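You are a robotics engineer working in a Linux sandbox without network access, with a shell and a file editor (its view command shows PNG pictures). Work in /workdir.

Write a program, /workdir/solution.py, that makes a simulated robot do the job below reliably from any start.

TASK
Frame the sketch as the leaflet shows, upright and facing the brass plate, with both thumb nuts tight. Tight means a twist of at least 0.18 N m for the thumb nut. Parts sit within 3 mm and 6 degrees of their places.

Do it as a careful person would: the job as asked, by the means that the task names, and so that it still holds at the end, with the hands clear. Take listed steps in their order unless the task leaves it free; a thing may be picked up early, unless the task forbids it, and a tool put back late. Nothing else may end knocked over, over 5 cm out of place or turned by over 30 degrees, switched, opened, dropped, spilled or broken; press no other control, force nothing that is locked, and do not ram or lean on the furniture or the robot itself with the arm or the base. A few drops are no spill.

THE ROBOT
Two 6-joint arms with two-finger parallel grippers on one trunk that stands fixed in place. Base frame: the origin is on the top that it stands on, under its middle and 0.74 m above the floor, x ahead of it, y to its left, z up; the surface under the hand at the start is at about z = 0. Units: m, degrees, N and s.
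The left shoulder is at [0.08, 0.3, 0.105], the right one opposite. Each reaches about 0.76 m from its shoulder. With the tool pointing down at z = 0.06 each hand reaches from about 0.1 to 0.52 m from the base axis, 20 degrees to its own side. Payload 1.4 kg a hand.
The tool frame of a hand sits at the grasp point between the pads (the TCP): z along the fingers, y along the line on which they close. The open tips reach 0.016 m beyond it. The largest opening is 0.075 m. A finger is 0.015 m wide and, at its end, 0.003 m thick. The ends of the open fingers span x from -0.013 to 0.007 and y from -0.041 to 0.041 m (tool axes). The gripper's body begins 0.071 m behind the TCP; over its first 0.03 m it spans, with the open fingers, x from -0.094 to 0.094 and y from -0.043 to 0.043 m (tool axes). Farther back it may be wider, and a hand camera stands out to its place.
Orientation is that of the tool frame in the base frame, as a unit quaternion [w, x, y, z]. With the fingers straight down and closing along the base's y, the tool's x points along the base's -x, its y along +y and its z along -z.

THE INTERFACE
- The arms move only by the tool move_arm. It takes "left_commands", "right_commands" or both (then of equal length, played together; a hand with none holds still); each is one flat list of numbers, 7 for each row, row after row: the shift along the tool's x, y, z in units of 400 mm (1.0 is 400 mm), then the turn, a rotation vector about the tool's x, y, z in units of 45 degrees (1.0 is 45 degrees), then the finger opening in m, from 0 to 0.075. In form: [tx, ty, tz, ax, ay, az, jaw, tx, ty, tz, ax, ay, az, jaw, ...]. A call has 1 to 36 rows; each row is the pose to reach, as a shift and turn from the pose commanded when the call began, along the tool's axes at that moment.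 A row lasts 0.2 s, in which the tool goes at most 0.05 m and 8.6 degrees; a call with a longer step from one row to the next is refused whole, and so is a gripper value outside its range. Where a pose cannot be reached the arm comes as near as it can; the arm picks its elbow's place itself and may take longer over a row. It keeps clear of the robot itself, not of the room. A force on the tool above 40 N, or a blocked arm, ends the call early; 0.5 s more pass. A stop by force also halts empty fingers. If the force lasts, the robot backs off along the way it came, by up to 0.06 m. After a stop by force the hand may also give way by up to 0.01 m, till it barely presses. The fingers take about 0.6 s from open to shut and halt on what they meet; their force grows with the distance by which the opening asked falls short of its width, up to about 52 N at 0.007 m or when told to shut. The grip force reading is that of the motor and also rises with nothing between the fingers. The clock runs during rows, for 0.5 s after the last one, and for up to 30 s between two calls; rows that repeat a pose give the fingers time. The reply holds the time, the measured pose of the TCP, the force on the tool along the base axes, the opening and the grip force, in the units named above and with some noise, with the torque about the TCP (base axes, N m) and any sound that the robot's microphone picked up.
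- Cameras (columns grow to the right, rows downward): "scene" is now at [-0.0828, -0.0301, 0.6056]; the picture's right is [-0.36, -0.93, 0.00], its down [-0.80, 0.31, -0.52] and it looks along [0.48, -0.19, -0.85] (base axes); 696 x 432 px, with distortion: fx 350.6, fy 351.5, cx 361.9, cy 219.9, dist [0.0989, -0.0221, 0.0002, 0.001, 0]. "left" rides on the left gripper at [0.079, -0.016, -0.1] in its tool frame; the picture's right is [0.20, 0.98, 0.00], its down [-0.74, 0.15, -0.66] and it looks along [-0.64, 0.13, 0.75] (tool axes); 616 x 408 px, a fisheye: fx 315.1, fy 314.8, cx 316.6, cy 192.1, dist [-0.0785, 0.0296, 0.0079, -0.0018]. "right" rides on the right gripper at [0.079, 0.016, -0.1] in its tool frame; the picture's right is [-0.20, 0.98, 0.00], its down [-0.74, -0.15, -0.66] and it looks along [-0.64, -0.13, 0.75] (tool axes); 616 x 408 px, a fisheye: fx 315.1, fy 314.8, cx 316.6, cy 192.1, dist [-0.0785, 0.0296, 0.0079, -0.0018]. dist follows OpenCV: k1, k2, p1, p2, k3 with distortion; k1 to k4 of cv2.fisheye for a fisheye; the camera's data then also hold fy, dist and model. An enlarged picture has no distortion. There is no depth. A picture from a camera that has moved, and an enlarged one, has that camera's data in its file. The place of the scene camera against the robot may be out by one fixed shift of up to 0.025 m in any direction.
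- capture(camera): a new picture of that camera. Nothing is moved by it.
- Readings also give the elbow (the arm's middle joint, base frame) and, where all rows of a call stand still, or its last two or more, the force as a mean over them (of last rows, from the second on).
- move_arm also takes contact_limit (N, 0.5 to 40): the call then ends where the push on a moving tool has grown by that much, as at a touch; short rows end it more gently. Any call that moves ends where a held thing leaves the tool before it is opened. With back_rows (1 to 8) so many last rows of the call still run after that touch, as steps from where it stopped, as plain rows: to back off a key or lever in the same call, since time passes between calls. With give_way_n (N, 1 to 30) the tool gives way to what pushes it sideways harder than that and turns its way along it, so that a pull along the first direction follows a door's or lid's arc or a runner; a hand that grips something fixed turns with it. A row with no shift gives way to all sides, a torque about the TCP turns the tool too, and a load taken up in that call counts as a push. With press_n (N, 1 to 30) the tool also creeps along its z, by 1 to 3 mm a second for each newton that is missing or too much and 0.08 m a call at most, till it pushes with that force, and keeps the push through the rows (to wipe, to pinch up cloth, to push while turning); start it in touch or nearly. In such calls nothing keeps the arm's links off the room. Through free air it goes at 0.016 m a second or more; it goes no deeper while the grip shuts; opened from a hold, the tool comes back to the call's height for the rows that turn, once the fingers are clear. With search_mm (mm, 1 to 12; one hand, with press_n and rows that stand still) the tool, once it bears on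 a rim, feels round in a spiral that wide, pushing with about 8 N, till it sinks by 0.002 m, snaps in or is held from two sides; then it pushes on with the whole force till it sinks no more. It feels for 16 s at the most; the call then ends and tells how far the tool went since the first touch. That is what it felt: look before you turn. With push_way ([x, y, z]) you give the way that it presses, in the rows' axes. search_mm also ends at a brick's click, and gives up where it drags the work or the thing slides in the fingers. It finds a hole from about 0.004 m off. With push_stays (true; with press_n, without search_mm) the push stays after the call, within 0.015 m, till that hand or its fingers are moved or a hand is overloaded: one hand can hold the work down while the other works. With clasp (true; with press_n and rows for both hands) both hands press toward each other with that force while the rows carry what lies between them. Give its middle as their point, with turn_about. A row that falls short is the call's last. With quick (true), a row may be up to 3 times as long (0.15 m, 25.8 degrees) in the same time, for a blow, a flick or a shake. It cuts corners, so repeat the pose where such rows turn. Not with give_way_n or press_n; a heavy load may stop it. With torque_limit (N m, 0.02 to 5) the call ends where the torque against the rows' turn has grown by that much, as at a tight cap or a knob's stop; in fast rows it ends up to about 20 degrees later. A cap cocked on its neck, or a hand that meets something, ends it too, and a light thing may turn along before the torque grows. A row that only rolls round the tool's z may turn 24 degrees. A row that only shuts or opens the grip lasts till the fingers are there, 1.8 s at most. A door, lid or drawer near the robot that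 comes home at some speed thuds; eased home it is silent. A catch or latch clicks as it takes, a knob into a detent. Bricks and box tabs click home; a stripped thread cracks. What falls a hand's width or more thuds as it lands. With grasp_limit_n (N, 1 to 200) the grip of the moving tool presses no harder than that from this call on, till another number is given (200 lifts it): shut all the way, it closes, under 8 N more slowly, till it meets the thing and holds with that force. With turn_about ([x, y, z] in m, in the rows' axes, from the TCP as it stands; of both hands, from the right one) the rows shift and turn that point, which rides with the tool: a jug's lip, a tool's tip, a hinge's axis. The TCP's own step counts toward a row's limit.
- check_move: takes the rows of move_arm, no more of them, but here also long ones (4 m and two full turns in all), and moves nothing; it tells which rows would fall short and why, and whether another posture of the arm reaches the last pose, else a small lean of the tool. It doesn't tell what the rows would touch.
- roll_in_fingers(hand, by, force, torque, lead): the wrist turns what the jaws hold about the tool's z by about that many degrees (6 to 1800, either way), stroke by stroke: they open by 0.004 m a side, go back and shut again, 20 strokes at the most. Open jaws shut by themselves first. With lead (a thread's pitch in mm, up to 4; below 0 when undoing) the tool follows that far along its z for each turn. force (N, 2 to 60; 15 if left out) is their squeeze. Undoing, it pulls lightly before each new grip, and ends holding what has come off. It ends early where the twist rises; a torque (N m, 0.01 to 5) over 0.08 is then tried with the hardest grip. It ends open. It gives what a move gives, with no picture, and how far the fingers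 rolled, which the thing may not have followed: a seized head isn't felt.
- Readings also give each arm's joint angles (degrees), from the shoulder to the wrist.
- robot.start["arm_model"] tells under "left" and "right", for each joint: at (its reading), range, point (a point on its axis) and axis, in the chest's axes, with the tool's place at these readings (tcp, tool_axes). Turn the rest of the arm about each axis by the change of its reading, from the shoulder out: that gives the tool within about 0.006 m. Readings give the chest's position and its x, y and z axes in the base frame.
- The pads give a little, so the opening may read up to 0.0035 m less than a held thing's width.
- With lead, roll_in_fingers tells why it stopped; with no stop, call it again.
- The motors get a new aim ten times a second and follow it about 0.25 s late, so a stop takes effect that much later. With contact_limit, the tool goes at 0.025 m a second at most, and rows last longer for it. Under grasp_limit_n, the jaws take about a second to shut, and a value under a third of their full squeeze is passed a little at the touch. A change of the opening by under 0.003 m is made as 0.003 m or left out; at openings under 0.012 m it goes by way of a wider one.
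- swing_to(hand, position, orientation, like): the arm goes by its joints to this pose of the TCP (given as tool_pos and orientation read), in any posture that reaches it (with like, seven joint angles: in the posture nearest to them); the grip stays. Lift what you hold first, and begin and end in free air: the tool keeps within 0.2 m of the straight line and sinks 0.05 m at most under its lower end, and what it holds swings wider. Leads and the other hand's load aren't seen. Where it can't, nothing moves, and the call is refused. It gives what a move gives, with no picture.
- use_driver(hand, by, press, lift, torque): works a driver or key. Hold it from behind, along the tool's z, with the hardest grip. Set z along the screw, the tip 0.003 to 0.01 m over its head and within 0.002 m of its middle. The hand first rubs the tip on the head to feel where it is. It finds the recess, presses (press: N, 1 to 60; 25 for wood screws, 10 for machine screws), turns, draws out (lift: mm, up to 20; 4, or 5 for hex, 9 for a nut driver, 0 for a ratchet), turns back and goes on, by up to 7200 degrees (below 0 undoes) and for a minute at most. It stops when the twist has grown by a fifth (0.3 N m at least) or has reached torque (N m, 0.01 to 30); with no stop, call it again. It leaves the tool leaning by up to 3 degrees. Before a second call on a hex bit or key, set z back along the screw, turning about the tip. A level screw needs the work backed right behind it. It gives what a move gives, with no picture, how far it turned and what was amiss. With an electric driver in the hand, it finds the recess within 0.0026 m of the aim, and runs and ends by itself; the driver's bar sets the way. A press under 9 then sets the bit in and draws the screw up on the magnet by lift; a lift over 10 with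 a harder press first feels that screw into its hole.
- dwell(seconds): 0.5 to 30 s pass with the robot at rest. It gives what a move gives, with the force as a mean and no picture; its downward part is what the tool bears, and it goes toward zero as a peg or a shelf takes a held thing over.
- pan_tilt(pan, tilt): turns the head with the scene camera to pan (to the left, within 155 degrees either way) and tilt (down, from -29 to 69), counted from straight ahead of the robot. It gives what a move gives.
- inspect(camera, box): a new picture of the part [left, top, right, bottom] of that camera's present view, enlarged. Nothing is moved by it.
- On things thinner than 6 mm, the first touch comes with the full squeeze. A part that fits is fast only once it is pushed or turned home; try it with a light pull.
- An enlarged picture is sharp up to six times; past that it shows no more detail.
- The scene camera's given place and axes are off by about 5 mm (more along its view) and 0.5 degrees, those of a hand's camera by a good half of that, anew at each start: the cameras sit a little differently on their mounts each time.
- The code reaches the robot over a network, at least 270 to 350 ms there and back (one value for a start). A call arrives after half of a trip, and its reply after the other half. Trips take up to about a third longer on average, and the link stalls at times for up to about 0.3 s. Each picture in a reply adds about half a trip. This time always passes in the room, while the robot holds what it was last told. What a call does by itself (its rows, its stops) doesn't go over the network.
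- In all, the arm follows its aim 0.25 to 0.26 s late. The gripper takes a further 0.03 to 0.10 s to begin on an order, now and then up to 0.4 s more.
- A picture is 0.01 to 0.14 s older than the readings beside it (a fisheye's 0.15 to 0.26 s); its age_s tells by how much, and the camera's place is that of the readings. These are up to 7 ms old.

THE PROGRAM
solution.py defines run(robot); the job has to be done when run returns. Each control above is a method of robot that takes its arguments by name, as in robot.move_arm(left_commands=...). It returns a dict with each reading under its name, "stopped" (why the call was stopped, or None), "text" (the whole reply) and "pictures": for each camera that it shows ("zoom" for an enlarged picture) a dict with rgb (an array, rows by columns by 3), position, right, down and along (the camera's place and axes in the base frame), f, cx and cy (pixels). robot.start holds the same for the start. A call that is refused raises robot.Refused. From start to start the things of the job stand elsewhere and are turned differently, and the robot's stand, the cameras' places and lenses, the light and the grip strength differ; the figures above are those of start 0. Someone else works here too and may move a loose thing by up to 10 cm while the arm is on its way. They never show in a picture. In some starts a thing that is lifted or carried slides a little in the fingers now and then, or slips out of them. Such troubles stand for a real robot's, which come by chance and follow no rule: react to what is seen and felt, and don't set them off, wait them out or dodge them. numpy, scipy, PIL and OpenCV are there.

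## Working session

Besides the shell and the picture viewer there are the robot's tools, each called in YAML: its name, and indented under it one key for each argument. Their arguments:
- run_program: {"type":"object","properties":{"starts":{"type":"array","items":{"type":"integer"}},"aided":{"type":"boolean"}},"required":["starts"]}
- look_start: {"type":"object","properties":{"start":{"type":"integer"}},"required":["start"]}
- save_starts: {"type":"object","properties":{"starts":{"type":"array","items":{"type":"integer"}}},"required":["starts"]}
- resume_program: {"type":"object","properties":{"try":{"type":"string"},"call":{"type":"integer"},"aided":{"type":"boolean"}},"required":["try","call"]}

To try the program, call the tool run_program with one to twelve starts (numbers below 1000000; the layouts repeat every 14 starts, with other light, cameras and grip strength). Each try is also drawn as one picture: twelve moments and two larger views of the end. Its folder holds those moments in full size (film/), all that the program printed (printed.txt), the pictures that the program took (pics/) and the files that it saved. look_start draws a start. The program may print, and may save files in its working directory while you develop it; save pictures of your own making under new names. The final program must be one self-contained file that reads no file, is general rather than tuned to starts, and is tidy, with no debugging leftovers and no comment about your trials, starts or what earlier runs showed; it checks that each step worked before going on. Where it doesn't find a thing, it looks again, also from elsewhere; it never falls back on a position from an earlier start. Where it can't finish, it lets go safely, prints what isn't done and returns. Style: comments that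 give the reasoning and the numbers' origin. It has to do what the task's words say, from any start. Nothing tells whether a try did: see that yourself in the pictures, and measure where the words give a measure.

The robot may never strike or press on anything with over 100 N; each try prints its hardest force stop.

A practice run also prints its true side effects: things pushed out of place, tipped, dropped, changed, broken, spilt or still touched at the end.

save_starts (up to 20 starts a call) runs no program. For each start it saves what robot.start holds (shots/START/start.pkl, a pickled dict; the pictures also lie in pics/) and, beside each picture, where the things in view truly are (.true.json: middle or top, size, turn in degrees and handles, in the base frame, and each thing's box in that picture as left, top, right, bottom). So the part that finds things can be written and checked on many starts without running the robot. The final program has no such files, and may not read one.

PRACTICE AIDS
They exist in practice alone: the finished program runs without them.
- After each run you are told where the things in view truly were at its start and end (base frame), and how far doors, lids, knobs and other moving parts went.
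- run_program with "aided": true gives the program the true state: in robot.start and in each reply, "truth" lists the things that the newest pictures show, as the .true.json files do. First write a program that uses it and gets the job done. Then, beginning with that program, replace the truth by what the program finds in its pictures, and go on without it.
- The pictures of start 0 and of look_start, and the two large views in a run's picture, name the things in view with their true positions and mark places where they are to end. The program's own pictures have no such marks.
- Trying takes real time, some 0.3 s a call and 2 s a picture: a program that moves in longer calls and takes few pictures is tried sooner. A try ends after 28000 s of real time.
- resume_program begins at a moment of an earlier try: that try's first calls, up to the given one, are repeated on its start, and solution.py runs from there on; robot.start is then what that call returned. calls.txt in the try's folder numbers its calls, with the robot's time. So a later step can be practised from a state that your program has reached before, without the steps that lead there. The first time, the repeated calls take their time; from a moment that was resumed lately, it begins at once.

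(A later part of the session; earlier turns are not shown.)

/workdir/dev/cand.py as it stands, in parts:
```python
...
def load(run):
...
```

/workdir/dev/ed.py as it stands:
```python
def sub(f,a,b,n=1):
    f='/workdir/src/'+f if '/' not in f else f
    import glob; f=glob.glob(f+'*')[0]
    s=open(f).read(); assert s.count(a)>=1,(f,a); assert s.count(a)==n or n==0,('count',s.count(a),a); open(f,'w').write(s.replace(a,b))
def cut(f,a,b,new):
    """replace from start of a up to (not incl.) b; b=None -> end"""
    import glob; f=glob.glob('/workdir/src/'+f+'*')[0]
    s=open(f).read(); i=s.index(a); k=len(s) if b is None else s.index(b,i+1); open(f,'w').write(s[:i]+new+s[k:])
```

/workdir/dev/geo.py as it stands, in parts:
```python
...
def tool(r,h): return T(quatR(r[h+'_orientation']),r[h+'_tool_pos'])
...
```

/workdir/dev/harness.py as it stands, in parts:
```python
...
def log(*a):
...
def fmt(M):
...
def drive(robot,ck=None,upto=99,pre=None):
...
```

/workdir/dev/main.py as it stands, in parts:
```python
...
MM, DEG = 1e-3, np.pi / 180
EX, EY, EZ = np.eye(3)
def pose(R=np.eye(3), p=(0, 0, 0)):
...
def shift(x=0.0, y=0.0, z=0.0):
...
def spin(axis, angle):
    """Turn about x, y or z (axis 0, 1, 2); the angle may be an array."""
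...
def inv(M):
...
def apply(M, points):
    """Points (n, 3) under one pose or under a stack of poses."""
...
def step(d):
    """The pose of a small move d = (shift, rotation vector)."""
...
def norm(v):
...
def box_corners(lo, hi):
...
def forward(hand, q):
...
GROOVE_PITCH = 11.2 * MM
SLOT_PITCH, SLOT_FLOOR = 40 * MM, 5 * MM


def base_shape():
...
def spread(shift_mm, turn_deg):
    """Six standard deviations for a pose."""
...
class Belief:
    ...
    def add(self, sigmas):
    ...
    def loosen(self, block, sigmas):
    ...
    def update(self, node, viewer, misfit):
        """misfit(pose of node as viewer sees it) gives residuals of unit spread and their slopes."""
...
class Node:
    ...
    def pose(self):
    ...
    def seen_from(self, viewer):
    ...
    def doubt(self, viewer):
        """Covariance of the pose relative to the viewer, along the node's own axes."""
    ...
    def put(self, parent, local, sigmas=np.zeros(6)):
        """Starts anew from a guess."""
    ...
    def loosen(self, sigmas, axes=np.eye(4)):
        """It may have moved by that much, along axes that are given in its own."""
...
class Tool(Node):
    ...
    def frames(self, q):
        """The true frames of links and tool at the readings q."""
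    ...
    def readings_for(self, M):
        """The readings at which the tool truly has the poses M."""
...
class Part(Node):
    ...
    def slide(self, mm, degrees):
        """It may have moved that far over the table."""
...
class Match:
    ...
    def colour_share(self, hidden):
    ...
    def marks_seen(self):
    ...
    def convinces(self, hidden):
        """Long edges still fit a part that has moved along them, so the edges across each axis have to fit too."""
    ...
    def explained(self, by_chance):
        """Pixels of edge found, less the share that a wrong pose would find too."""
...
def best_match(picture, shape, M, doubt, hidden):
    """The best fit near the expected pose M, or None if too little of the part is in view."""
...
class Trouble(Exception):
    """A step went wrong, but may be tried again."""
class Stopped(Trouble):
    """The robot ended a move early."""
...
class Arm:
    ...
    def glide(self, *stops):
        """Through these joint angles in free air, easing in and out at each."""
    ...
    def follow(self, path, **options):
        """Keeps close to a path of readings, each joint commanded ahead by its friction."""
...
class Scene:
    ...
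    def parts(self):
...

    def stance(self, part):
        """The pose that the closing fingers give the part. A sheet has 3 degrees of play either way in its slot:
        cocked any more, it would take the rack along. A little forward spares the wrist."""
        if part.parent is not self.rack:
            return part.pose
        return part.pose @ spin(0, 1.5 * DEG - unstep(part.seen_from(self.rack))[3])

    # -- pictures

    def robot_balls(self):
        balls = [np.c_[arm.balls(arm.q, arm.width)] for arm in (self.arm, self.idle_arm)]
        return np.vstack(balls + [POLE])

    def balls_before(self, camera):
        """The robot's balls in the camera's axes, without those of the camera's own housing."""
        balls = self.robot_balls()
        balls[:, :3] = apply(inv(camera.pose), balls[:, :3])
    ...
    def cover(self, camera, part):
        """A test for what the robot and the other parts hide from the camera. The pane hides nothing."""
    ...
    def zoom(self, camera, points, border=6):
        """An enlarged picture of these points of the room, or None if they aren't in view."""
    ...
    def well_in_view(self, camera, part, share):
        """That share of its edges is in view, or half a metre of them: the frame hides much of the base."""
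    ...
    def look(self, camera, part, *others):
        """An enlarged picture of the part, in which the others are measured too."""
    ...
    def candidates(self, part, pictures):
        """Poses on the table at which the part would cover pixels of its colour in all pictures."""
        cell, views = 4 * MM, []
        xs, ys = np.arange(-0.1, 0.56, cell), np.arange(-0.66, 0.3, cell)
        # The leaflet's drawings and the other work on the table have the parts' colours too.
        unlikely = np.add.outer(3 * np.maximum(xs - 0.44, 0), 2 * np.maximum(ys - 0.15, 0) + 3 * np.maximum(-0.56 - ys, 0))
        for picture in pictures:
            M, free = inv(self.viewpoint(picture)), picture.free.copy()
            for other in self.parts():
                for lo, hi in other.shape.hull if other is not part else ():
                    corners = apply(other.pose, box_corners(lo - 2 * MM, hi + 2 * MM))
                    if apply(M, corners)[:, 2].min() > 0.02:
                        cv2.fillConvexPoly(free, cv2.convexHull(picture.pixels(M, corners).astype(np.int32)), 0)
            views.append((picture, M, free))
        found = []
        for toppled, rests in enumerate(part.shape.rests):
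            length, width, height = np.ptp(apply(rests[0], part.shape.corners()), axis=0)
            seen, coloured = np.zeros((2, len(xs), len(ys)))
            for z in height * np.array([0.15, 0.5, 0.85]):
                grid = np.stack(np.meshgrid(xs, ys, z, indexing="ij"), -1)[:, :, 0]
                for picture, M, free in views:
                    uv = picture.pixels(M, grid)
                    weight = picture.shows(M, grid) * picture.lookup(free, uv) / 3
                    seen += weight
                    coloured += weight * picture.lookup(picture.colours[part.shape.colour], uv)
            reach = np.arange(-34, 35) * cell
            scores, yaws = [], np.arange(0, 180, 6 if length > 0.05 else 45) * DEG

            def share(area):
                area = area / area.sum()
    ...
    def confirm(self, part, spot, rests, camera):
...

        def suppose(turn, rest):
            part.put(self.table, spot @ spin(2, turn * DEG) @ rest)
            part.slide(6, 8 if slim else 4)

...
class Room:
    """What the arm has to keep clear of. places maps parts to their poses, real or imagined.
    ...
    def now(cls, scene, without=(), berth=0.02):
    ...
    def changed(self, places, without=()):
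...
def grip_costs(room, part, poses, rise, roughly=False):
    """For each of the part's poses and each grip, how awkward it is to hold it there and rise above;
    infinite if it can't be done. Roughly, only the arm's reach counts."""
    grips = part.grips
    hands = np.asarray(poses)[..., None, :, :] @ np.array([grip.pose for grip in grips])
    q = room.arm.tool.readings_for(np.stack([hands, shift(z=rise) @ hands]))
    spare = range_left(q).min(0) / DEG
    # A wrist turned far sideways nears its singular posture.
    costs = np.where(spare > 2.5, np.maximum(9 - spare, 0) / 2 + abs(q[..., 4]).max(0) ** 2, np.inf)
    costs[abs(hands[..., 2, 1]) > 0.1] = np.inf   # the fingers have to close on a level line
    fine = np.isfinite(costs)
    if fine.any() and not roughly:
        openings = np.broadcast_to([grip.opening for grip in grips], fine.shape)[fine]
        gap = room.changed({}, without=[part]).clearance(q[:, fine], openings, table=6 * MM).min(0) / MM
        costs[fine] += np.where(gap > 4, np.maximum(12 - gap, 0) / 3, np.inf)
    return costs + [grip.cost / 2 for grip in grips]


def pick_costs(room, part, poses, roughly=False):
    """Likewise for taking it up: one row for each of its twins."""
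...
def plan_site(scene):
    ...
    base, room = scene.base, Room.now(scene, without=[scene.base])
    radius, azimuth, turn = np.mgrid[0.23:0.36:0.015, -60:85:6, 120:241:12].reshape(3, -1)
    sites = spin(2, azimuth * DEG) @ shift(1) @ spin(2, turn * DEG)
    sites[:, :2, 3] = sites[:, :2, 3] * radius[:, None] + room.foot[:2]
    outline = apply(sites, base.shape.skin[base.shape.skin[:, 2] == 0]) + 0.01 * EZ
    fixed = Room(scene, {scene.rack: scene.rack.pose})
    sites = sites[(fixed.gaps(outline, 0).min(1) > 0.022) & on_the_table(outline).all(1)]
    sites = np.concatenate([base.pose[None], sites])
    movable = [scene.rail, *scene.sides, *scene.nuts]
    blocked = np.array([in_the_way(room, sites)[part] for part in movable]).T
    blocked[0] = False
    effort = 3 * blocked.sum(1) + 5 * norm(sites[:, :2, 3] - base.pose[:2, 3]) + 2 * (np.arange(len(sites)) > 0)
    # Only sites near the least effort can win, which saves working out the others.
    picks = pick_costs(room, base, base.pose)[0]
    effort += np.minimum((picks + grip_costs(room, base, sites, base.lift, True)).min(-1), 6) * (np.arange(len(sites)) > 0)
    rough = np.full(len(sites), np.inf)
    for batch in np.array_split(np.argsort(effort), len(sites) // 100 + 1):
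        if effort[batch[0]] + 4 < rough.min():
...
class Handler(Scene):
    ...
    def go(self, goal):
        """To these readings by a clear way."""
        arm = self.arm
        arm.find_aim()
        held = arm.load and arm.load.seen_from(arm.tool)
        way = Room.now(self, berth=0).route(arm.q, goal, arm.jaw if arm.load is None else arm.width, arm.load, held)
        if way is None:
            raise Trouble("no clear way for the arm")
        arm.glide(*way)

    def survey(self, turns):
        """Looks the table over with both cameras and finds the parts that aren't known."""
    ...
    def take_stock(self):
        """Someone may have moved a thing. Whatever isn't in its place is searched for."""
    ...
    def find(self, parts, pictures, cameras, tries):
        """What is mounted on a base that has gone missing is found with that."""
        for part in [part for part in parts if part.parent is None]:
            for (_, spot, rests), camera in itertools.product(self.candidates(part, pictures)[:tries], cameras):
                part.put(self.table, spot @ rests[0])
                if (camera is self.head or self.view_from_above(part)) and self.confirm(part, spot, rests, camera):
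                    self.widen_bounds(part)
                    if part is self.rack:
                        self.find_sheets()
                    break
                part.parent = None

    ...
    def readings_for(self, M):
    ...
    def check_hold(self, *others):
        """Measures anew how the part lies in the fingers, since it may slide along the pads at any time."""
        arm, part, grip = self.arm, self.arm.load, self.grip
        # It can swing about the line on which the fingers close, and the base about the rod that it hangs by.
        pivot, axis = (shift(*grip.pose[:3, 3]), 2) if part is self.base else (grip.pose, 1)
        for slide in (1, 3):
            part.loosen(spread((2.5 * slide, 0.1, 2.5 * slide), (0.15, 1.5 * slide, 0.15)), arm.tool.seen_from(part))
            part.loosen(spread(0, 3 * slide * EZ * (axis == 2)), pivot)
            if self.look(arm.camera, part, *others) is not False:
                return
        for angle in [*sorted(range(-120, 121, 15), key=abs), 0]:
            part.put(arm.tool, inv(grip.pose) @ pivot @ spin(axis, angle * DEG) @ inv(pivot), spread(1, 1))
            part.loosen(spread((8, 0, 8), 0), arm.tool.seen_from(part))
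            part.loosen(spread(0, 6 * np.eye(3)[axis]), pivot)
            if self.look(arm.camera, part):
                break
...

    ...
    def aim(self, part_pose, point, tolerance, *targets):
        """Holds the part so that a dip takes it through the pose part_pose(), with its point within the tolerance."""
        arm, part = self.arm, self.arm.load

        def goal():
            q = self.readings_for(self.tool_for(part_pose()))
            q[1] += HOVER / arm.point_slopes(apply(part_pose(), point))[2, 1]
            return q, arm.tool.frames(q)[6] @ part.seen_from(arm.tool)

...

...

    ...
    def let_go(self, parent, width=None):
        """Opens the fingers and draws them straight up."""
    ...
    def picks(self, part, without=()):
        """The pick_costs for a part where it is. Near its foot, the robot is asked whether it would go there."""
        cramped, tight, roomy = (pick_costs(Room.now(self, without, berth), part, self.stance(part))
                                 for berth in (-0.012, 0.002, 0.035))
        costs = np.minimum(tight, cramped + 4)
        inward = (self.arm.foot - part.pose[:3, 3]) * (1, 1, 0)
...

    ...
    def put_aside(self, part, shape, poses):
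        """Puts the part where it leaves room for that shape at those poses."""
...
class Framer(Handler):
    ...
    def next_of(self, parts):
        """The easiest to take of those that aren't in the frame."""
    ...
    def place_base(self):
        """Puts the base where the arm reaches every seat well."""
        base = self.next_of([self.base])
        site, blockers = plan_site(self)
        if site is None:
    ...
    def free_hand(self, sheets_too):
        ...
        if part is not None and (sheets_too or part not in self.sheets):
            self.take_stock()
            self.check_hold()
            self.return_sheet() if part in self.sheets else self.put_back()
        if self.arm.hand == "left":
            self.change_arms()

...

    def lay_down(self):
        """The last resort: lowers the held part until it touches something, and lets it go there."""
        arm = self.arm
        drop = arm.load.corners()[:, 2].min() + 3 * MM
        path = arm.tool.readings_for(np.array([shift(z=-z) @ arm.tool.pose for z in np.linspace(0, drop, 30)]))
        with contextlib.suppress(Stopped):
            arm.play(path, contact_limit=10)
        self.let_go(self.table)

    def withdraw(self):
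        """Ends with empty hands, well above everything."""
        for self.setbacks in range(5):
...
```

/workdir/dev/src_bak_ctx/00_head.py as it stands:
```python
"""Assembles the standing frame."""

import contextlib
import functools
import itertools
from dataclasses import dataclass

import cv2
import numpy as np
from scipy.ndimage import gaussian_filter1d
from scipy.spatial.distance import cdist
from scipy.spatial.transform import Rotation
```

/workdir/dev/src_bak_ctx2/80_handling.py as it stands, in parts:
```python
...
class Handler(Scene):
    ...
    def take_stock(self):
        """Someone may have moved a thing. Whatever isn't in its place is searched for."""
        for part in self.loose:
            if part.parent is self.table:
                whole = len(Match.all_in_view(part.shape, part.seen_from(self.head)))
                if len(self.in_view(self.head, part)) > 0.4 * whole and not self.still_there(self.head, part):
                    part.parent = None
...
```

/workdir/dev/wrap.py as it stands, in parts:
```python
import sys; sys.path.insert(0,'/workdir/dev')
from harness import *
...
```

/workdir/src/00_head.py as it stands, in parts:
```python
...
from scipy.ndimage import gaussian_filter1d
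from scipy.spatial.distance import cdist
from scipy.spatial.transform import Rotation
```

```bash
cd /workdir; rm -rf dev/src_bak_ctx3; cp -r src dev/src_bak_ctx3; cat src/00_head.py; cat > /tmp/e.py <<'EOF'
import sys; sys.path.insert(0,'/workdir/dev')
from ed import *
sub('00','from scipy.spatial.distance import cdist','from scipy.optimize import linprog\nfrom scipy.spatial.distance import cdist')
sub('60','''    # -- pictures
''','''    def floor(self, points, part):
        """The height of what the part would come to lie on at these points."""
        height = np.zeros(points.shape[:-1])
        for other in (self.base, self.rack, self.rail):
            if other is not part and other.parent is self.table:
                inside = (abs(apply(inv(other.pose), points)[..., :2]) < other.shape.size[:2] / 2).all(-1)
                height = np.maximum(height, inside * other.shape.size[2])
        return height

    def bedded(self, part, M):
        """The ways in which the part would lie on or lean against what is under the pose M on the table.
        Its underside takes the lowest plane above those things; near an edge it may tip either way."""
        skin = apply(M, part.shape.skin)
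        foot = skin[skin[:, 2] < 2 * MM]
        middle, heights, planes = foot.mean(0), self.floor(foot, part), []
        for centre in 0.2 * np.r_[np.zeros((1, 3)), foot[[0, -1]] - middle] if heights.any() else ():
            plane = linprog(centre + EZ, middle - foot - EZ, -heights, bounds=(-0.6, 0.6)).x
            if all(norm(plane - other) > 0.1 for other in planes):
                planes.append(plane)
        return [pose(p=middle + z * EZ) @ spin(0, np.arctan(y)) @ spin(1, -np.arctan(x)) @ pose(p=-middle) @ M
                for x, y, z in planes]

    def perched(self, part):
        """Whether it has fallen onto another part."""
        flat = (apply(part.pose, part.shape.corners())[:, 2] < 4 * MM).sum() >= 4
        return part.parent is self.table and not flat and self.floor(apply(part.pose, part.shape.skin), part).any()

    # -- pictures
''')
sub('60','''            for other in self.parts():
                for lo, hi in other.shape.hull if other is not part else ():
                    corners = apply(other.pose, box_corners(lo - 2 * MM, hi + 2 * MM))
''','''            for other in self.parts():
                # A dropped part shows against the base, but for its brass plate.
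                for lo, hi in [BRASS_PLATE, *other.shape.hull[1:]] if other is self.base else other.shape.hull:
                    corners = apply(other.pose, box_corners(lo - 2 * MM, hi + 2 * MM))
''')
sub('60','''                grid = np.stack(np.meshgrid(xs, ys, z, indexing="ij"), -1)[:, :, 0]
''','''                grid = np.stack(np.meshgrid(xs, ys, z, indexing="ij"), -1)[:, :, 0]
                grid[..., 2] += self.floor(grid, part)
''')
cut('60','        def suppose(turn, rest):',None,'''        def suppose(M, raised):
            part.put(self.table, M)
            part.slide(6, 8 if slim else 4)
            part.loosen(raised * spread((0, 0, 2), (4, 4, 0)), pose(M[:3, :3].T, shape.middle))

        def ways(M):
            return [*((raised, True) for raised in self.bedded(part, M)), (M, False)]

        suppose(*ways(spot @ rests[0])[0])
        if self.well_in_view(camera, part, 0.6):
            picture, hidden, tried = self.zoom(camera, part.corners(), 16), self.cover(camera, part), []
            for rest in rests:
                period = 360 / shape.turn_symmetry if abs(rest[2, 2]) > 0.5 else 360
                for way in itertools.chain(*(ways(spot @ spin(2, turn * DEG) @ rest)
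                                             for turn in np.arange(0, period, 20 if slim else 180))):
                    suppose(*way)
                    match = best_match(picture, shape, part.seen_from(camera), part.doubt(camera), hidden)
                    # A nut's knurl and gleams offer edges everywhere.
                    merit = match.explained(0.55 if small else 0.4) * (1 + match.marks_seen()) if match else -np.inf
                    tried.append((merit, match, way))
            _, match, way = max(tried, key=lambda entry: entry[0])
            # The leaflet has drawings that fit a small part's edges, but not its colour all over.
            if match and match.quality > 0.6 and match.convinces(hidden) and match.colour_share(hidden) > 0.7 * small:
                suppose(*way)
                self.belief.update(part, camera, match.misfit)
                return True
        return False
''')
sub('20','''SLOT_PITCH, SLOT_FLOOR = 40 * MM, 5 * MM
''','''SLOT_PITCH, SLOT_FLOOR = 40 * MM, 5 * MM
BRASS_PLATE = np.array([(-35, -37, 20), (35, -25, 21)]) * MM
''')
sub('80','''                part.put(self.table, spot @ rests[0])
''','''                part.put(self.table, [*self.bedded(part, spot @ rests[0]), spot @ rests[0]][0])
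''')
sub('80','''        arm.glide(*way)

''','''        if arm.load is not self.base:
            return arm.glide(*way)
        # If the base slides down its rod it drags on the table unfelt, so it is looked at every few centimetres.
        for start, stop in zip([arm.q, *way], way):
            corners = apply(arm.tool.frames(np.linspace(start, stop, 9))[:, 6] @ held, arm.load.shape.corners())
            for q in np.linspace(start, stop, int(norm(np.diff(corners, axis=0)).sum(0).max() / 0.07) + 2)[1:]:
                arm.glide(q)
                self.check_hold()

''')
sub('80','''            if self.look(arm.camera, part, *others) is not False:
                return
''','''            if self.look(arm.camera, part, *others) is not False:
                if part is self.base and norm((part.local @ step(self.belief.x[part.block]) @ grip.pose)[:3, 3]) > 0.02:
                    raise Trouble("the base has slid down in the fingers")
                return
''')
sub('80','''(part.local @ step(self.belief.x[part.block]) @ grip.pose)''','''(part.seen_from(arm.tool) @ grip.pose)''')
sub('80','''        cramped, tight, roomy = (pick_costs(Room.now(self, without, berth), part, self.stance(part))
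                                 for berth in (-0.012, 0.002, 0.035))
''','''        # The fingertips may come as near to what the part lies on as to the table.
        sunk = {other: shift(z=-6 * MM) @ other.pose for other in (self.base, self.rack, self.rail)
                if other.parent is self.table and self.perched(part)}
        cramped, tight, roomy = (pick_costs(Room.now(self, berth=berth).changed(sunk, without), part, self.stance(part))
                                 for berth in (-0.012, 0.002, 0.035))
''')
sub('70','''    costs[abs(hands[..., 2, 1]) > 0.1] = np.inf   # the fingers have to close on a level line''','''    costs[abs(hands[..., 2, 1]) > 0.25] = np.inf   # the fingers have to close on a nearly level line''')
sub('70','''    movable = [scene.rail, *scene.sides, *scene.nuts]
''','''    movable = [scene.rail, *scene.sides, *scene.nuts]
''')
sub('90','''        base = self.next_of([self.base])
''','''        for part in self.loose:
            self.next_of([part])   # without all of them, there is no point in beginning
        base = self.base
''')
sub('90','''        arm, part = self.arm, self.arm.load
        if part is not None and arm.width > 1 * MM:
            frame = self.base.corners() if self.base.found and part is not self.base else part.corners() + 1
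''','''        arm, part = self.arm, self.arm.load
        if part is self.base and arm.width > 1 * MM:
            return self.lay_down()
        if part is not None and arm.width > 1 * MM:
            frame = self.base.corners() if self.base.found else part.corners() + 1
''')
sub('90','''                self.take_stock()
                return step(*arguments)
''','''                self.take_stock()
                for part in filter(self.perched, self.loose if self.arm.load is None else ()):
                    self.put_aside(part, self.base.shape, [])
                return step(*arguments)
''')
cut('90','    def lay_down(self):','    def withdraw','''    def lay_down(self):
        """For a part whose hold is in doubt: lowers it until it touches something, and lets it go there."""
        arm, part = self.arm, self.arm.load
        drop = max(part.corners()[:, 2].min(), 0) + 3 * MM
        path = arm.tool.readings_for(np.array([shift(z=-z) @ arm.tool.pose for z in np.linspace(0, drop, 20)]))
        with contextlib.suppress(Stopped):
            arm.follow(path, contact_limit=20)   # above what the joints' friction shows
        self.let_go(self.table)
        part.parent = None

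''')
EOF
python /tmp/e.py; python dev/build.py; cat dev/wrap.py; cat dev/build.py; cat dev/sm
```

```text
"""Frames the sketch as the leaflet shows: both sides onto the base's rods with their grooves inward, the sketch,
the mount and the pane into the grooves from back to front, then the top rail and the two thumb nuts.

The parts are found by their colours and measured by laying their edges on enlarged pictures. The right arm does
the work, and the left one only brings it what lies beyond its reach. Each part is measured in the fingers and
again in its seat; after a setback the hand backs off, looks anew and repeats the step.
"""

import contextlib
import functools
import itertools
from dataclasses import dataclass

import cv2
import numpy as np
from scipy.ndimage import gaussian_filter1d
from scipy.spatial.distance import cdist
from scipy.spatial.transform import Rotation
import sys; sys.path.insert(0,'/workdir/dev')
from harness import *
import resource
def run(robot):
    drive(robot); log('RSS',resource.getrusage(resource.RUSAGE_SELF).ru_maxrss//1024)
import glob,sys,ast
code='\n\n'.join(open(f).read().rstrip('\n')+'\n' for f in sorted(glob.glob('/workdir/src/*.py')))
open('/workdir/dev/main.py','w').write(code)
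def strip(code):
    drop=set()
    for n in ast.walk(ast.parse(code)):
        if isinstance(n,ast.Expr) and isinstance(n.value,ast.Call) and getattr(n.value.func,'id','')=='log':
            drop|=set(range(n.lineno,n.end_lineno+1))
    out=''.join(l for i,l in enumerate(code.splitlines(True),1) if i not in drop)
    assert 'fmt(' not in out
    compile(out,'solution','exec')
    return out
open('/workdir/dev/final.py','w').write(strip(code))
if 'final' in sys.argv: open('/workdir/solution.py','w').write(strip(code))
if 'wrap' in sys.argv: open('/workdir/solution.py','w').write(open('/workdir/dev/wrap.py').read())
#!/bin/bash
# summary of a run: sm RUN
for d in /workdir/runs/$1_start*; do echo "== $(basename $d): $(grep -E 'STEP' $d/log.txt | sed -E 's/\[([0-9]+) ([0-9]+)s\] STEP (.*)/\1/' | tr '\n' ' ') $(tail -1 $d/log.txt | cut -c1-14)"; grep -E "TROUBLE|UNFIN|CRASH|DONE|move_arm \|" $d/log.txt | cut -c1-${2:-170} | uniq -f2 -c | head -${3:-14}; done
```

```bash
cd /workdir; cat > dev/sab.py <<'EOF'
"""dev only: drops carried parts on purpose, to exercise the recovery"""
from harness import *
import resource
class S: rng=None; done=set(); step=None; names=(); p=1.0; lo=.15; j=None
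_play=Arm.play; _glide=Arm.glide; _att=Framer.attempt
def attempt(s,step,*a): S.step=(step.__name__,str([getattr(x,'name',x) for x in a[:1]])); S.j=s; return _att(s,step,*a)
def glide(s,*stops):
    far=norm(forward(s.hand,stops[-1])[:3,3]-forward(s.hand,s.q)[:3,3])>0.03
    key=(S.step,s.load and s.load.name)
    if not(s.load is not None and s.load.name in S.names and far and key not in S.done and S.rng.random()<S.p): return _glide(s,*stops)
    S.done.add(key)
    def play(path):
        del s.play
        n=max(int(S.rng.uniform(S.lo,.9)*len(path)),1); s.play(path[:n]); log('SABOTAGE',s.load.name,fmt(s.load.pose))
        s.jaw=s.width+.008; s.play([path[n-1]]*4); s.jaw=0
        try: s.play([path[n-1]]*6)
        except Stopped: pass
        if s.width>1*MM and s.load.heavy: return s.play(path[n-1:])
        raise Stopped('sabotage')
    s.play=play; _glide(s,*stops)
Arm.glide=glide; Framer.attempt=attempt
def sabotage(robot,names,p=1.0,lo=.15,**k):
    S.rng=np.random.default_rng(int(robot.start['pictures'][next(iter(robot.start['pictures']))]['rgb'].sum()) if robot.start.get('pictures') else int(time.time()*1e3)%100000); S.names=names; S.p=p; S.lo=lo
    drive(robot,**k); log('RSS',resource.getrusage(resource.RUSAGE_SELF).ru_maxrss//1024)
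EOF
cat > solution.py <<'EOF'
import sys; sys.path.insert(0,'/workdir/dev')
from sab import *
def run(robot): sabotage(robot,('side','base'),0.7,0.4,upto=3)
EOF
python -c "
import sys; sys.path.insert(0,'dev'); import sab"; sed -i 's/TROUBLE|UNFIN/SABOT|TROUBLE|UNFIN/' dev/sm; timeout 500 python dev/dry.py 2 12 2>&1 | cut -c1-600
```

```text
2 [nut c3.8 l15, down r410 az80 turn0 up1, base c1.6 l-0, down r290 az66 turn156 up1] [side c1.7 l0, down r305 az-8 turn330 up1, side c0.9 l28] [side c2.6 l-0, down r270 az-8 turn180 up1, side c0.5 l-35 v11] [sketch c1.7 l-28] [mount c1.6 l-28] [pane c0.2 l-28] [rail c3.1 l-10, down r270 az-32 turn210 up1, rail c2.1 l-30] [nut c2.6 l15] [stroke 150] [nut c2.6 l15 v0] [stroke 170] rows 4388 33s
12 [side c1.8 l28, down r270 az-56 turn0 up1, base c1.5 l0, down r260 az54 turn216 up1] [side c0.9 l28] [side c3.6 l-21, down r270 az-56 turn270 up1, side c1.6 l0] [sketch c2.0 l-28] [mount c1.9 l-28] [pane c0.4 l-28] [rail c1.1 l-10] [nut c2.6 l15 v8] [stroke 170] [nut c2.8 l15 v0] [stroke 160] rows 4013 16s
```

run_program:
  starts: [138,142,143,144,145,146,147,148,149,150]
  aided: true

```text
start 138: the program ran to its end; ended at 723 s after 354 calls; force stops 0; side effects: none; picture: runs/057_start138/film.png
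truly, at the start (base frame, m): frame base middle [0.201, -0.204, 0.073], turned -89.0 degrees; frame side middle [0.221, -0.051, 0.051], turned 113.0 degrees; frame side middle [0.108, -0.141, 0.051], turned -176.0 degrees; ball and cone sketch middle [0.377, -0.148, 0.053], turned -93.0 degrees; window mount middle [0.337, -0.147, 0.053], turned -93.0 degrees; acrylic pane middle [0.297, -0.145, 0.053], turned -93.0 degrees; top rail middle [0.168, 0.085, 0.007], turned 21.0 degrees; thumb nut middle [0.356, -0.273, 0.009], turned -49.0 degrees; thumb nut middle [0.26, -0.418, 0.009], turned 142.0 degrees; manikin chest middle [0.301, 0.26, 0.05], turned -90.0 degrees; manikin thigh middle [0.301, 0.375, 0.05], turned -90.0 degrees; manikin forearm middle [0.231, 0.297, 0.052], turned -90.0 degrees; manikin shin middle [0.238, 0.375, 0.05], turned -90.0 degrees; manikin forearm middle [0.231, 0.227, 0.052], turned -90.0 degrees; sheet rack middle [0.335, -0.147, 0.012], turned -93.0 degrees; peg board middle [0.233, 0.3, 0.021], turned -90.0 degrees
truly, at the end (base frame, m): frame base middle [0.208, -0.086, 0.073], turned -90.0 degrees; frame side middle [0.208, -0.009, 0.067], turned 90.0 degrees; frame side middle [0.207, -0.162, 0.067], turned -90.0 degrees; ball and cone sketch middle [0.377, -0.148, 0.053], turned -93.0 degrees; window mount middle [0.337, -0.147, 0.053], turned -93.0 degrees; acrylic pane middle [0.297, -0.145, 0.053], turned -93.0 degrees; top rail middle [0.168, 0.085, 0.007], turned 21.0 degrees; thumb nut middle [0.356, -0.273, 0.009], turned -49.0 degrees; thumb nut middle [0.235, -0.41, 0.013], turned 73.0 degrees; manikin chest middle [0.301, 0.26, 0.05], turned -90.0 degrees; manikin thigh middle [0.301, 0.375, 0.05], turned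 -90.0 degrees; manikin forearm middle [0.231, 0.297, 0.052], turned -90.0 degrees; sheet rack middle [0.335, -0.147, 0.012], turned -93.0 degrees; manikin shin middle [0.238, 0.375, 0.05], turned -90.0 degrees; manikin forearm middle [0.231, 0.227, 0.052], turned -90.0 degrees; peg board middle [0.233, 0.3, 0.021], turned -90.0 degrees

start 142: the program ran to its end; ended at 749 s after 419 calls; force stops 0; side effects: none; picture: runs/057_start142/film.png
truly, at the start (base frame, m): frame base middle [0.167, -0.143, 0.073], turned 97.0 degrees; frame side middle [0.201, -0.331, 0.051], turned 18.0 degrees; frame side middle [0.37, -0.305, 0.051], turned -101.0 degrees; ball and cone sketch middle [0.412, -0.08, 0.053], turned -99.0 degrees; window mount middle [0.372, -0.074, 0.053], turned -99.0 degrees; acrylic pane middle [0.333, -0.068, 0.053], turned -99.0 degrees; top rail middle [0.291, 0.148, 0.007], turned -23.0 degrees; thumb nut middle [0.332, -0.226, 0.009], turned 137.0 degrees; thumb nut middle [0.19, 0.019, 0.009], turned 31.0 degrees; manikin chest middle [0.351, 0.41, 0.05], turned -90.0 degrees; manikin forearm middle [0.281, 0.377, 0.052], turned -90.0 degrees; manikin forearm middle [0.281, 0.447, 0.052], turned -90.0 degrees; peg board middle [0.283, 0.45, 0.021], turned -90.0 degrees; manikin upper arm middle [0.213, 0.413, 0.033], turned -90.0 degrees; manikin thigh middle [0.351, 0.525, 0.05], turned -90.0 degrees; sheet rack middle [0.37, -0.074, 0.012], turned -99.0 degrees
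truly, at the end (base frame, m): frame base middle [0.164, -0.06, 0.073], turned -152.0 degrees; frame side middle [0.231, -0.023, 0.067], turned 28.0 degrees; frame side middle [0.097, -0.096, 0.067], turned -152.0 degrees; ball and cone sketch middle [0.412, -0.08, 0.053], turned -99.0 degrees; window mount middle [0.372, -0.074, 0.053], turned -99.0 degrees; acrylic pane middle [0.334, -0.067, 0.053], turned -99.0 degrees; top rail middle [0.291, 0.148, 0.007], turned -23.0 degrees; thumb nut middle [0.171, 0.068, 0.009], turned 52.0 degrees; manikin chest middle [0.351, 0.41, 0.05], turned -90.0 degrees; manikin forearm middle [0.281, 0.377, 0.052], turned -90.0 degrees; manikin forearm middle [0.281, 0.447, 0.052], turned -90.0 degrees; peg board middle [0.283, 0.45, 0.021], turned -90.0 degrees; manikin upper arm middle [0.213, 0.413, 0.033], turned -90.0 degrees; manikin thigh middle [0.351, 0.525, 0.05], turned -90.0 degrees; manikin shin middle [0.288, 0.525, 0.05], turned -90.0 degrees; sheet rack middle [0.37, -0.074, 0.012], turned -99.0 degrees

start 143: the program ran to its end; ended at 603 s after 311 calls; force stops 0; side effects: none; picture: runs/057_start143/film.png
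truly, at the start (base frame, m): frame base middle [0.219, -0.157, 0.073], turned -75.0 degrees; frame side middle [0.429, -0.372, 0.051], turned 50.0 degrees; frame side middle [0.234, -0.317, 0.051], turned 170.0 degrees; ball and cone sketch middle [0.427, -0.152, 0.053], turned -67.0 degrees; window mount middle [0.39, -0.168, 0.053], turned -67.0 degrees; acrylic pane middle [0.354, -0.183, 0.053], turned -67.0 degrees; top rail middle [0.264, 0.085, 0.007], turned -29.0 degrees; thumb nut middle [0.289, -0.428, 0.009], turned -125.0 degrees; thumb nut middle [0.333, -0.363, 0.009], turned -154.0 degrees; manikin chest middle [0.351, 0.31, 0.05], turned -90.0 degrees; manikin forearm middle [0.281, 0.277, 0.052], turned -90.0 degrees; manikin forearm middle [0.281, 0.347, 0.052], turned -90.0 degrees; manikin thigh middle [0.351, 0.425, 0.05], turned -90.0 degrees; peg board middle [0.283, 0.35, 0.021], turned -90.0 degrees; manikin shin middle [0.288, 0.425, 0.05], turned -90.0 degrees; sheet rack middle [0.388, -0.169, 0.012], turned -67.0 degrees
truly, at the end (base frame, m): frame base middle [0.142, -0.034, 0.073], turned -122.0 degrees; frame side middle [0.102, -0.099, 0.067], turned -122.0 degrees; frame side middle [0.182, 0.031, 0.067], turned 58.0 degrees; ball and cone sketch middle [0.427, -0.152, 0.053], turned -67.0 degrees; window mount middle [0.39, -0.168, 0.053], turned -67.0 degrees; acrylic pane middle [0.354, -0.183, 0.053], turned -67.0 degrees; top rail middle [0.264, 0.085, 0.007], turned -29.0 degrees; manikin chest middle [0.351, 0.31, 0.05], turned -90.0 degrees; manikin forearm middle [0.281, 0.277, 0.052], turned -90.0 degrees; manikin forearm middle [0.281, 0.347, 0.052], turned -90.0 degrees; manikin thigh middle [0.351, 0.425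, 0.05], turned -90.0 degrees; peg board middle [0.283, 0.35, 0.021], turned -90.0 degrees; manikin shin middle [0.288, 0.425, 0.05], turned -90.0 degrees; manikin upper arm middle [0.213, 0.313, 0.033], turned -90.0 degrees; manikin leaflet middle [0.569, 0.54, 0.133], turned -90.0 degrees; manikin stand middle [0.25, 0.54, 0.086], turned -90.0 degrees

start 144: the program ran to its end; ended at 1536 s after 677 calls; force stops 0; side effects: fr stile0 on the floor; picture: runs/057_start144/film.png
truly, at the start (base frame, m): frame base middle [0.195, -0.215, 0.073], turned -91.0 degrees; frame side middle [0.004, -0.403, 0.051], turned -155.0 degrees; frame side middle [0.42, -0.218, 0.051], turned -141.0 degrees; ball and cone sketch middle [0.368, -0.342, 0.053], turned -89.0 degrees; window mount middle [0.328, -0.343, 0.053], turned -89.0 degrees; acrylic pane middle [0.288, -0.343, 0.053], turned -89.0 degrees; top rail middle [0.319, -0.024, 0.007], turned -65.0 degrees; thumb nut middle [0.282, -0.489, 0.009], turned 106.0 degrees; manikin thigh middle [0.351, 0.325, 0.05], turned -90.0 degrees; manikin chest middle [0.351, 0.21, 0.05], turned -90.0 degrees; manikin shin middle [0.288, 0.325, 0.05], turned -90.0 degrees; sheet rack middle [0.325, -0.343, 0.012], turned -89.0 degrees; manikin forearm middle [0.281, 0.247, 0.052], turned -90.0 degrees; peg board middle [0.283, 0.25, 0.021], turned -90.0 degrees; manikin forearm middle [0.281, 0.177, 0.052], turned -90.0 degrees; framing leaflet middle [0.589, -0.28, 0.133], turned -90.0 degrees
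truly, at the end (base frame, m): frame base middle [0.171, -0.034, 0.073], turned -90.0 degrees; frame side middle [0.172, 0.042, 0.067], turned 89.0 degrees; ball and cone sketch middle [0.368, -0.342, 0.053], turned -89.0 degrees; window mount middle [0.328, -0.343, 0.053], turned -89.0 degrees; acrylic pane middle [0.288, -0.343, 0.053], turned -89.0 degrees; top rail middle [0.319, -0.024, 0.007], turned -65.0 degrees; thumb nut middle [0.282, -0.489, 0.009], turned 106.0 degrees; thumb nut middle [0.177, -0.399, 0.009], turned -54.0 degrees; manikin thigh middle [0.351, 0.325, 0.05], turned -90.0 degrees; manikin chest middle [0.351, 0.21, 0.05], turned -90.0 degrees; manikin shin middle [0.288, 0.325, 0.05], turned -90.0 degrees; manikin forearm middle [0.281, 0.247, 0.052], turned -90.0 degrees; peg board middle [0.283, 0.25, 0.021], turned -90.0 degrees; manikin forearm middle [0.281, 0.177, 0.052], turned -90.0 degrees; manikin upper arm middle [0.213, 0.213, 0.033], turned -90.0 degrees; manikin leaflet middle [0.569, 0.44, 0.133], turned -90.0 degrees

start 145: the program ran to its end; ended at 988 s after 454 calls; force stops 1, the hardest at 40 N; side effects: none; picture: runs/057_start145/film.png
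truly, at the start (base frame, m): frame base middle [0.241, -0.283, 0.073], turned 177.0 degrees; frame side middle [0.33, -0.489, 0.051], turned 134.0 degrees; frame side middle [0.216, -0.111, 0.051], turned 35.0 degrees; ball and cone sketch middle [0.383, -0.116, 0.053], turned -81.0 degrees; window mount middle [0.343, -0.122, 0.053], turned -81.0 degrees; acrylic pane middle [0.304, -0.129, 0.053], turned -81.0 degrees; top rail middle [0.26, 0.055, 0.007], turned 3.0 degrees; thumb nut middle [0.421, -0.37, 0.009], turned 178.0 degrees; manikin chest middle [0.351, 0.31, 0.05], turned -90.0 degrees; manikin forearm middle [0.281, 0.277, 0.052], turned -90.0 degrees; manikin forearm middle [0.281, 0.347, 0.052], turned -90.0 degrees; manikin thigh middle [0.351, 0.425, 0.05], turned -90.0 degrees; peg board middle [0.283, 0.35, 0.021], turned -90.0 degrees; manikin shin middle [0.288, 0.425, 0.05], turned -90.0 degrees; manikin upper arm middle [0.213, 0.313, 0.033], turned -90.0 degrees; sheet rack middle [0.341, -0.122, 0.012], turned -81.0 degrees
truly, at the end (base frame, m): frame base middle [0.183, -0.025, 0.073], turned -138.0 degrees; frame side middle [0.126, -0.075, 0.067], turned -138.0 degrees; frame side middle [0.239, 0.026, 0.067], turned 42.0 degrees; ball and cone sketch middle [0.383, -0.116, 0.053], turned -81.0 degrees; window mount middle [0.343, -0.122, 0.053], turned -81.0 degrees; acrylic pane middle [0.304, -0.129, 0.053], turned -81.0 degrees; top rail middle [0.217, -0.475, 0.007], turned 42.0 degrees; thumb nut middle [0.421, -0.37, 0.009], turned 178.0 degrees; manikin chest middle [0.351, 0.31, 0.05], turned -90.0 degrees; manikin forearm middle [0.281, 0.277, 0.052], turned -90.0 degrees; manikin forearm middle [0.281, 0.347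, 0.052], turned -90.0 degrees; manikin thigh middle [0.351, 0.425, 0.05], turned -90.0 degrees; peg board middle [0.283, 0.35, 0.021], turned -90.0 degrees; manikin shin middle [0.288, 0.425, 0.05], turned -90.0 degrees; manikin upper arm middle [0.213, 0.313, 0.033], turned -90.0 degrees; sheet rack middle [0.341, -0.122, 0.012], turned -81.0 degrees

start 146: the program ran to its end; ended at 1151 s after 549 calls; force stops 0; side effects: none; picture: runs/057_start146/film.png
truly, at the start (base frame, m): frame base middle [0.202, -0.179, 0.073], turned -87.0 degrees; frame side middle [0.219, -0.386, 0.051], turned 120.0 degrees; frame side middle [0.282, -0.356, 0.051], turned -87.0 degrees; ball and cone sketch middle [0.37, -0.124, 0.053], turned -93.0 degrees; window mount middle [0.33, -0.122, 0.053], turned -93.0 degrees; acrylic pane middle [0.29, -0.12, 0.053], turned -93.0 degrees; top rail middle [0.231, 0.046, 0.007], turned -162.0 degrees; thumb nut middle [0.363, -0.361, 0.009], turned 43.0 degrees; thumb nut middle [0.096, -0.126, 0.009], turned -74.0 degrees; manikin chest middle [0.301, 0.26, 0.05], turned -90.0 degrees; manikin thigh middle [0.301, 0.375, 0.05], turned -90.0 degrees; framing leaflet middle [0.551, -0.222, 0.133], turned -97.0 degrees; manikin forearm middle [0.231, 0.297, 0.052], turned -90.0 degrees; manikin shin middle [0.238, 0.375, 0.05], turned -90.0 degrees; manikin forearm middle [0.231, 0.227, 0.052], turned -90.0 degrees; peg board middle [0.233, 0.3, 0.021], turned -90.0 degrees
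truly, at the end (base frame, m): frame base middle [0.187, -0.058, 0.073], turned -95.0 degrees; frame side middle [0.181, -0.134, 0.067], turned -95.0 degrees; frame side middle [0.194, 0.018, 0.067], turned 85.0 degrees; ball and cone sketch middle [0.37, -0.124, 0.053], turned -93.0 degrees; window mount middle [0.33, -0.122, 0.053], turned -93.0 degrees; acrylic pane middle [0.29, -0.12, 0.053], turned -93.0 degrees; top rail middle [0.227, -0.495, 0.007], turned -168.0 degrees; thumb nut middle [0.363, -0.361, 0.009], turned 43.0 degrees; thumb nut middle [0.096, -0.126, 0.009], turned -74.0 degrees; manikin chest middle [0.301, 0.26, 0.05], turned -90.0 degrees; manikin thigh middle [0.301, 0.375, 0.05], turned -90.0 degrees; manikin forearm middle [0.231, 0.297, 0.052], turned -90.0 degrees; manikin shin middle [0.238, 0.375, 0.05], turned -90.0 degrees; manikin forearm middle [0.231, 0.227, 0.052], turned -90.0 degrees; peg board middle [0.233, 0.3, 0.021], turned -90.0 degrees; sheet rack middle [0.328, -0.122, 0.012], turned -93.0 degrees

start 147: the program ran to its end; ended at 798 s after 461 calls; force stops 0; side effects: none; picture: runs/057_start147/film.png
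truly, at the start (base frame, m): frame base middle [0.128, -0.119, 0.073], turned 2.0 degrees; frame side middle [0.241, -0.263, 0.051], turned 152.0 degrees; frame side middle [0.42, -0.328, 0.051], turned 4.0 degrees; ball and cone sketch middle [0.434, -0.106, 0.053], turned -108.0 degrees; window mount middle [0.396, -0.093, 0.053], turned -108.0 degrees; acrylic pane middle [0.358, -0.081, 0.053], turned -108.0 degrees; top rail middle [0.342, 0.107, 0.007], turned -41.0 degrees; thumb nut middle [0.27, -0.136, 0.009], turned -8.0 degrees; manikin chest middle [0.351, 0.31, 0.05], turned -90.0 degrees; manikin forearm middle [0.281, 0.277, 0.052], turned -90.0 degrees; manikin forearm middle [0.281, 0.347, 0.052], turned -90.0 degrees; manikin thigh middle [0.351, 0.425, 0.05], turned -90.0 degrees; peg board middle [0.283, 0.35, 0.021], turned -90.0 degrees; manikin shin middle [0.288, 0.425, 0.05], turned -90.0 degrees; manikin upper arm middle [0.213, 0.313, 0.033], turned -90.0 degrees; sheet rack middle [0.394, -0.093, 0.012], turned -108.0 degrees
truly, at the end (base frame, m): frame base middle [0.158, -0.015, 0.073], turned -85.0 degrees; frame side middle [0.151, 0.061, 0.067], turned 95.0 degrees; frame side middle [0.164, -0.091, 0.067], turned -85.0 degrees; ball and cone sketch middle [0.434, -0.106, 0.053], turned -108.0 degrees; window mount middle [0.396, -0.093, 0.053], turned -108.0 degrees; acrylic pane middle [0.358, -0.081, 0.053], turned -108.0 degrees; top rail middle [0.342, 0.107, 0.007], turned -41.0 degrees; thumb nut middle [0.333, -0.261, 0.009], turned 23.0 degrees; thumb nut middle [0.16, -0.402, 0.009], turned -4.0 degrees; manikin chest middle [0.351, 0.31, 0.05], turned -90.0 degrees; manikin forearm middle [0.281, 0.277, 0.052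], turned -90.0 degrees; manikin forearm middle [0.281, 0.347, 0.052], turned -90.0 degrees; manikin thigh middle [0.351, 0.425, 0.05], turned -90.0 degrees; peg board middle [0.283, 0.35, 0.021], turned -90.0 degrees; manikin shin middle [0.288, 0.425, 0.05], turned -90.0 degrees; manikin upper arm middle [0.213, 0.313, 0.033], turned -90.0 degrees

start 148: the program ran to its end; ended at 970 s after 335 calls; force stops 0; side effects: none; picture: runs/057_start148/film.png
truly, at the start (base frame, m): frame base middle [0.174, -0.122, 0.073], turned -144.0 degrees; frame side middle [0.363, -0.299, 0.051], turned 34.0 degrees; frame side middle [0.424, -0.243, 0.051], turned 13.0 degrees; ball and cone sketch middle [0.411, -0.089, 0.053], turned -87.0 degrees; window mount middle [0.371, -0.091, 0.053], turned -87.0 degrees; acrylic pane middle [0.331, -0.094, 0.053], turned -87.0 degrees; top rail middle [0.264, 0.147, 0.007], turned -9.0 degrees; thumb nut middle [0.235, -0.301, 0.009], turned -58.0 degrees; thumb nut middle [0.292, -0.272, 0.009], turned 122.0 degrees; manikin chest middle [0.351, 0.41, 0.05], turned -90.0 degrees; manikin forearm middle [0.281, 0.377, 0.052], turned -90.0 degrees; manikin forearm middle [0.281, 0.447, 0.052], turned -90.0 degrees; framing leaflet middle [0.575, -0.176, 0.133], turned -87.0 degrees; peg board middle [0.283, 0.45, 0.021], turned -90.0 degrees; sheet rack middle [0.369, -0.092, 0.012], turned -87.0 degrees; manikin upper arm middle [0.213, 0.413, 0.033], turned -90.0 degrees
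truly, at the end (base frame, m): frame base middle [0.181, -0.034, 0.073], turned -138.0 degrees; frame side middle [0.363, -0.299, 0.051], turned 34.0 degrees; frame side middle [0.387, -0.144, 0.113], turned 11.0 degrees; ball and cone sketch middle [0.413, -0.085, 0.053], turned -86.0 degrees; window mount middle [0.373, -0.087, 0.053], turned -86.0 degrees; acrylic pane middle [0.327, -0.092, 0.053], turned -86.0 degrees; top rail middle [0.264, 0.147, 0.007], turned -9.0 degrees; thumb nut middle [0.235, -0.301, 0.009], turned -58.0 degrees; thumb nut middle [0.292, -0.272, 0.009], turned 122.0 degrees; manikin chest middle [0.351, 0.41, 0.05], turned -90.0 degrees; sheet rack middle [0.37, -0.089, 0.012], turned -86.0 degrees; manikin forearm middle [0.281, 0.377, 0.052], turned -90.0 degrees; manikin forearm middle [0.281, 0.447, 0.052], turned -90.0 degrees; framing leaflet middle [0.575, -0.176, 0.133], turned -87.0 degrees; peg board middle [0.283, 0.45, 0.021], turned -90.0 degrees; manikin upper arm middle [0.213, 0.413, 0.033], turned -90.0 degrees

start 149: the program ran to its end; ended at 754 s after 364 calls; force stops 0; side effects: none; picture: runs/057_start149/film.png
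truly, at the start (base frame, m): frame base middle [0.098, -0.477, 0.073], turned -154.0 degrees; frame side middle [0.227, -0.316, 0.051], turned -16.0 degrees; frame side middle [0.405, -0.376, 0.051], turned 152.0 degrees; ball and cone sketch middle [0.431, -0.246, 0.053], turned -84.0 degrees; window mount middle [0.391, -0.25, 0.053], turned -84.0 degrees; acrylic pane middle [0.352, -0.254, 0.053], turned -84.0 degrees; top rail middle [0.263, -0.06, 0.007], turned 52.0 degrees; thumb nut middle [0.285, -0.249, 0.009], turned 156.0 degrees; thumb nut middle [0.284, -0.392, 0.009], turned 85.0 degrees; manikin thigh middle [0.351, 0.325, 0.05], turned -90.0 degrees; manikin chest middle [0.351, 0.21, 0.05], turned -90.0 degrees; sheet rack middle [0.389, -0.25, 0.012], turned -84.0 degrees; manikin shin middle [0.288, 0.325, 0.05], turned -90.0 degrees; manikin forearm middle [0.281, 0.247, 0.052], turned -90.0 degrees; peg board middle [0.283, 0.25, 0.021], turned -90.0 degrees; manikin forearm middle [0.281, 0.177, 0.052], turned -90.0 degrees
truly, at the end (base frame, m): frame base middle [0.242, -0.084, 0.073], turned -96.0 degrees; frame side middle [0.251, -0.009, 0.067], turned 83.0 degrees; frame side middle [0.234, -0.16, 0.067], turned -96.0 degrees; ball and cone sketch middle [0.431, -0.246, 0.053], turned -84.0 degrees; window mount middle [0.391, -0.25, 0.053], turned -84.0 degrees; acrylic pane middle [0.352, -0.254, 0.053], turned -84.0 degrees; top rail middle [0.145, -0.011, 0.007], turned 72.0 degrees; thumb nut middle [0.285, -0.249, 0.009], turned 156.0 degrees; thumb nut middle [0.284, -0.392, 0.009], turned 85.0 degrees; manikin thigh middle [0.351, 0.325, 0.05], turned -90.0 degrees; manikin chest middle [0.351, 0.21, 0.05], turned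 -90.0 degrees; manikin shin middle [0.288, 0.325, 0.05], turned -90.0 degrees; manikin forearm middle [0.281, 0.247, 0.052], turned -90.0 degrees; peg board middle [0.283, 0.25, 0.021], turned -90.0 degrees; manikin forearm middle [0.281, 0.177, 0.052], turned -90.0 degrees; manikin upper arm middle [0.213, 0.213, 0.033], turned -90.0 degrees

start 150: the program ran to its end; ended at 539 s after 286 calls; force stops 0; side effects: none; picture: runs/057_start150/film.png
truly, at the start (base frame, m): frame base middle [0.159, -0.002, 0.073], turned -68.0 degrees; frame side middle [0.129, -0.394, 0.051], turned 55.0 degrees; frame side middle [0.179, -0.459, 0.051], turned -10.0 degrees; ball and cone sketch middle [0.403, -0.247, 0.053], turned -85.0 degrees; window mount middle [0.368, -0.25, 0.053], turned -85.0 degrees; acrylic pane middle [0.328, -0.253, 0.053], turned -85.0 degrees; top rail middle [0.292, -0.04, 0.007], turned -98.0 degrees; thumb nut middle [0.255, -0.284, 0.009], turned 93.0 degrees; thumb nut middle [0.278, -0.416, 0.009], turned 83.0 degrees; manikin chest middle [0.351, 0.26, 0.05], turned -90.0 degrees; manikin thigh middle [0.351, 0.375, 0.05], turned -90.0 degrees; sheet rack middle [0.366, -0.25, 0.012], turned -85.0 degrees; manikin forearm middle [0.281, 0.297, 0.052], turned -90.0 degrees; manikin forearm middle [0.281, 0.227, 0.052], turned -90.0 degrees; manikin shin middle [0.288, 0.375, 0.05], turned -90.0 degrees; peg board middle [0.283, 0.3, 0.021], turned -90.0 degrees
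truly, at the end (base frame, m): frame base middle [0.159, -0.002, 0.073], turned -68.0 degrees; frame side middle [0.187, -0.072, 0.067], turned -68.0 degrees; frame side middle [0.13, 0.068, 0.067], turned 112.0 degrees; ball and cone sketch middle [0.403, -0.247, 0.053], turned -85.0 degrees; window mount middle [0.368, -0.25, 0.053], turned -85.0 degrees; acrylic pane middle [0.328, -0.253, 0.053], turned -85.0 degrees; top rail middle [0.292, -0.04, 0.007], turned -98.0 degrees; thumb nut middle [0.255, -0.284, 0.009], turned 93.0 degrees; thumb nut middle [0.278, -0.416, 0.009], turned 83.0 degrees; manikin chest middle [0.351, 0.26, 0.05], turned -90.0 degrees; manikin thigh middle [0.351, 0.375, 0.05], turned -90.0 degrees; manikin forearm middle [0.281, 0.297, 0.052], turned -90.0 degrees; manikin shin middle [0.288, 0.375, 0.05], turned -90.0 degrees; manikin forearm middle [0.281, 0.227, 0.052], turned -90.0 degrees; peg board middle [0.283, 0.3, 0.021], turned -90.0 degrees; manikin upper arm middle [0.213, 0.263, 0.033], turned -90.0 degrees
```

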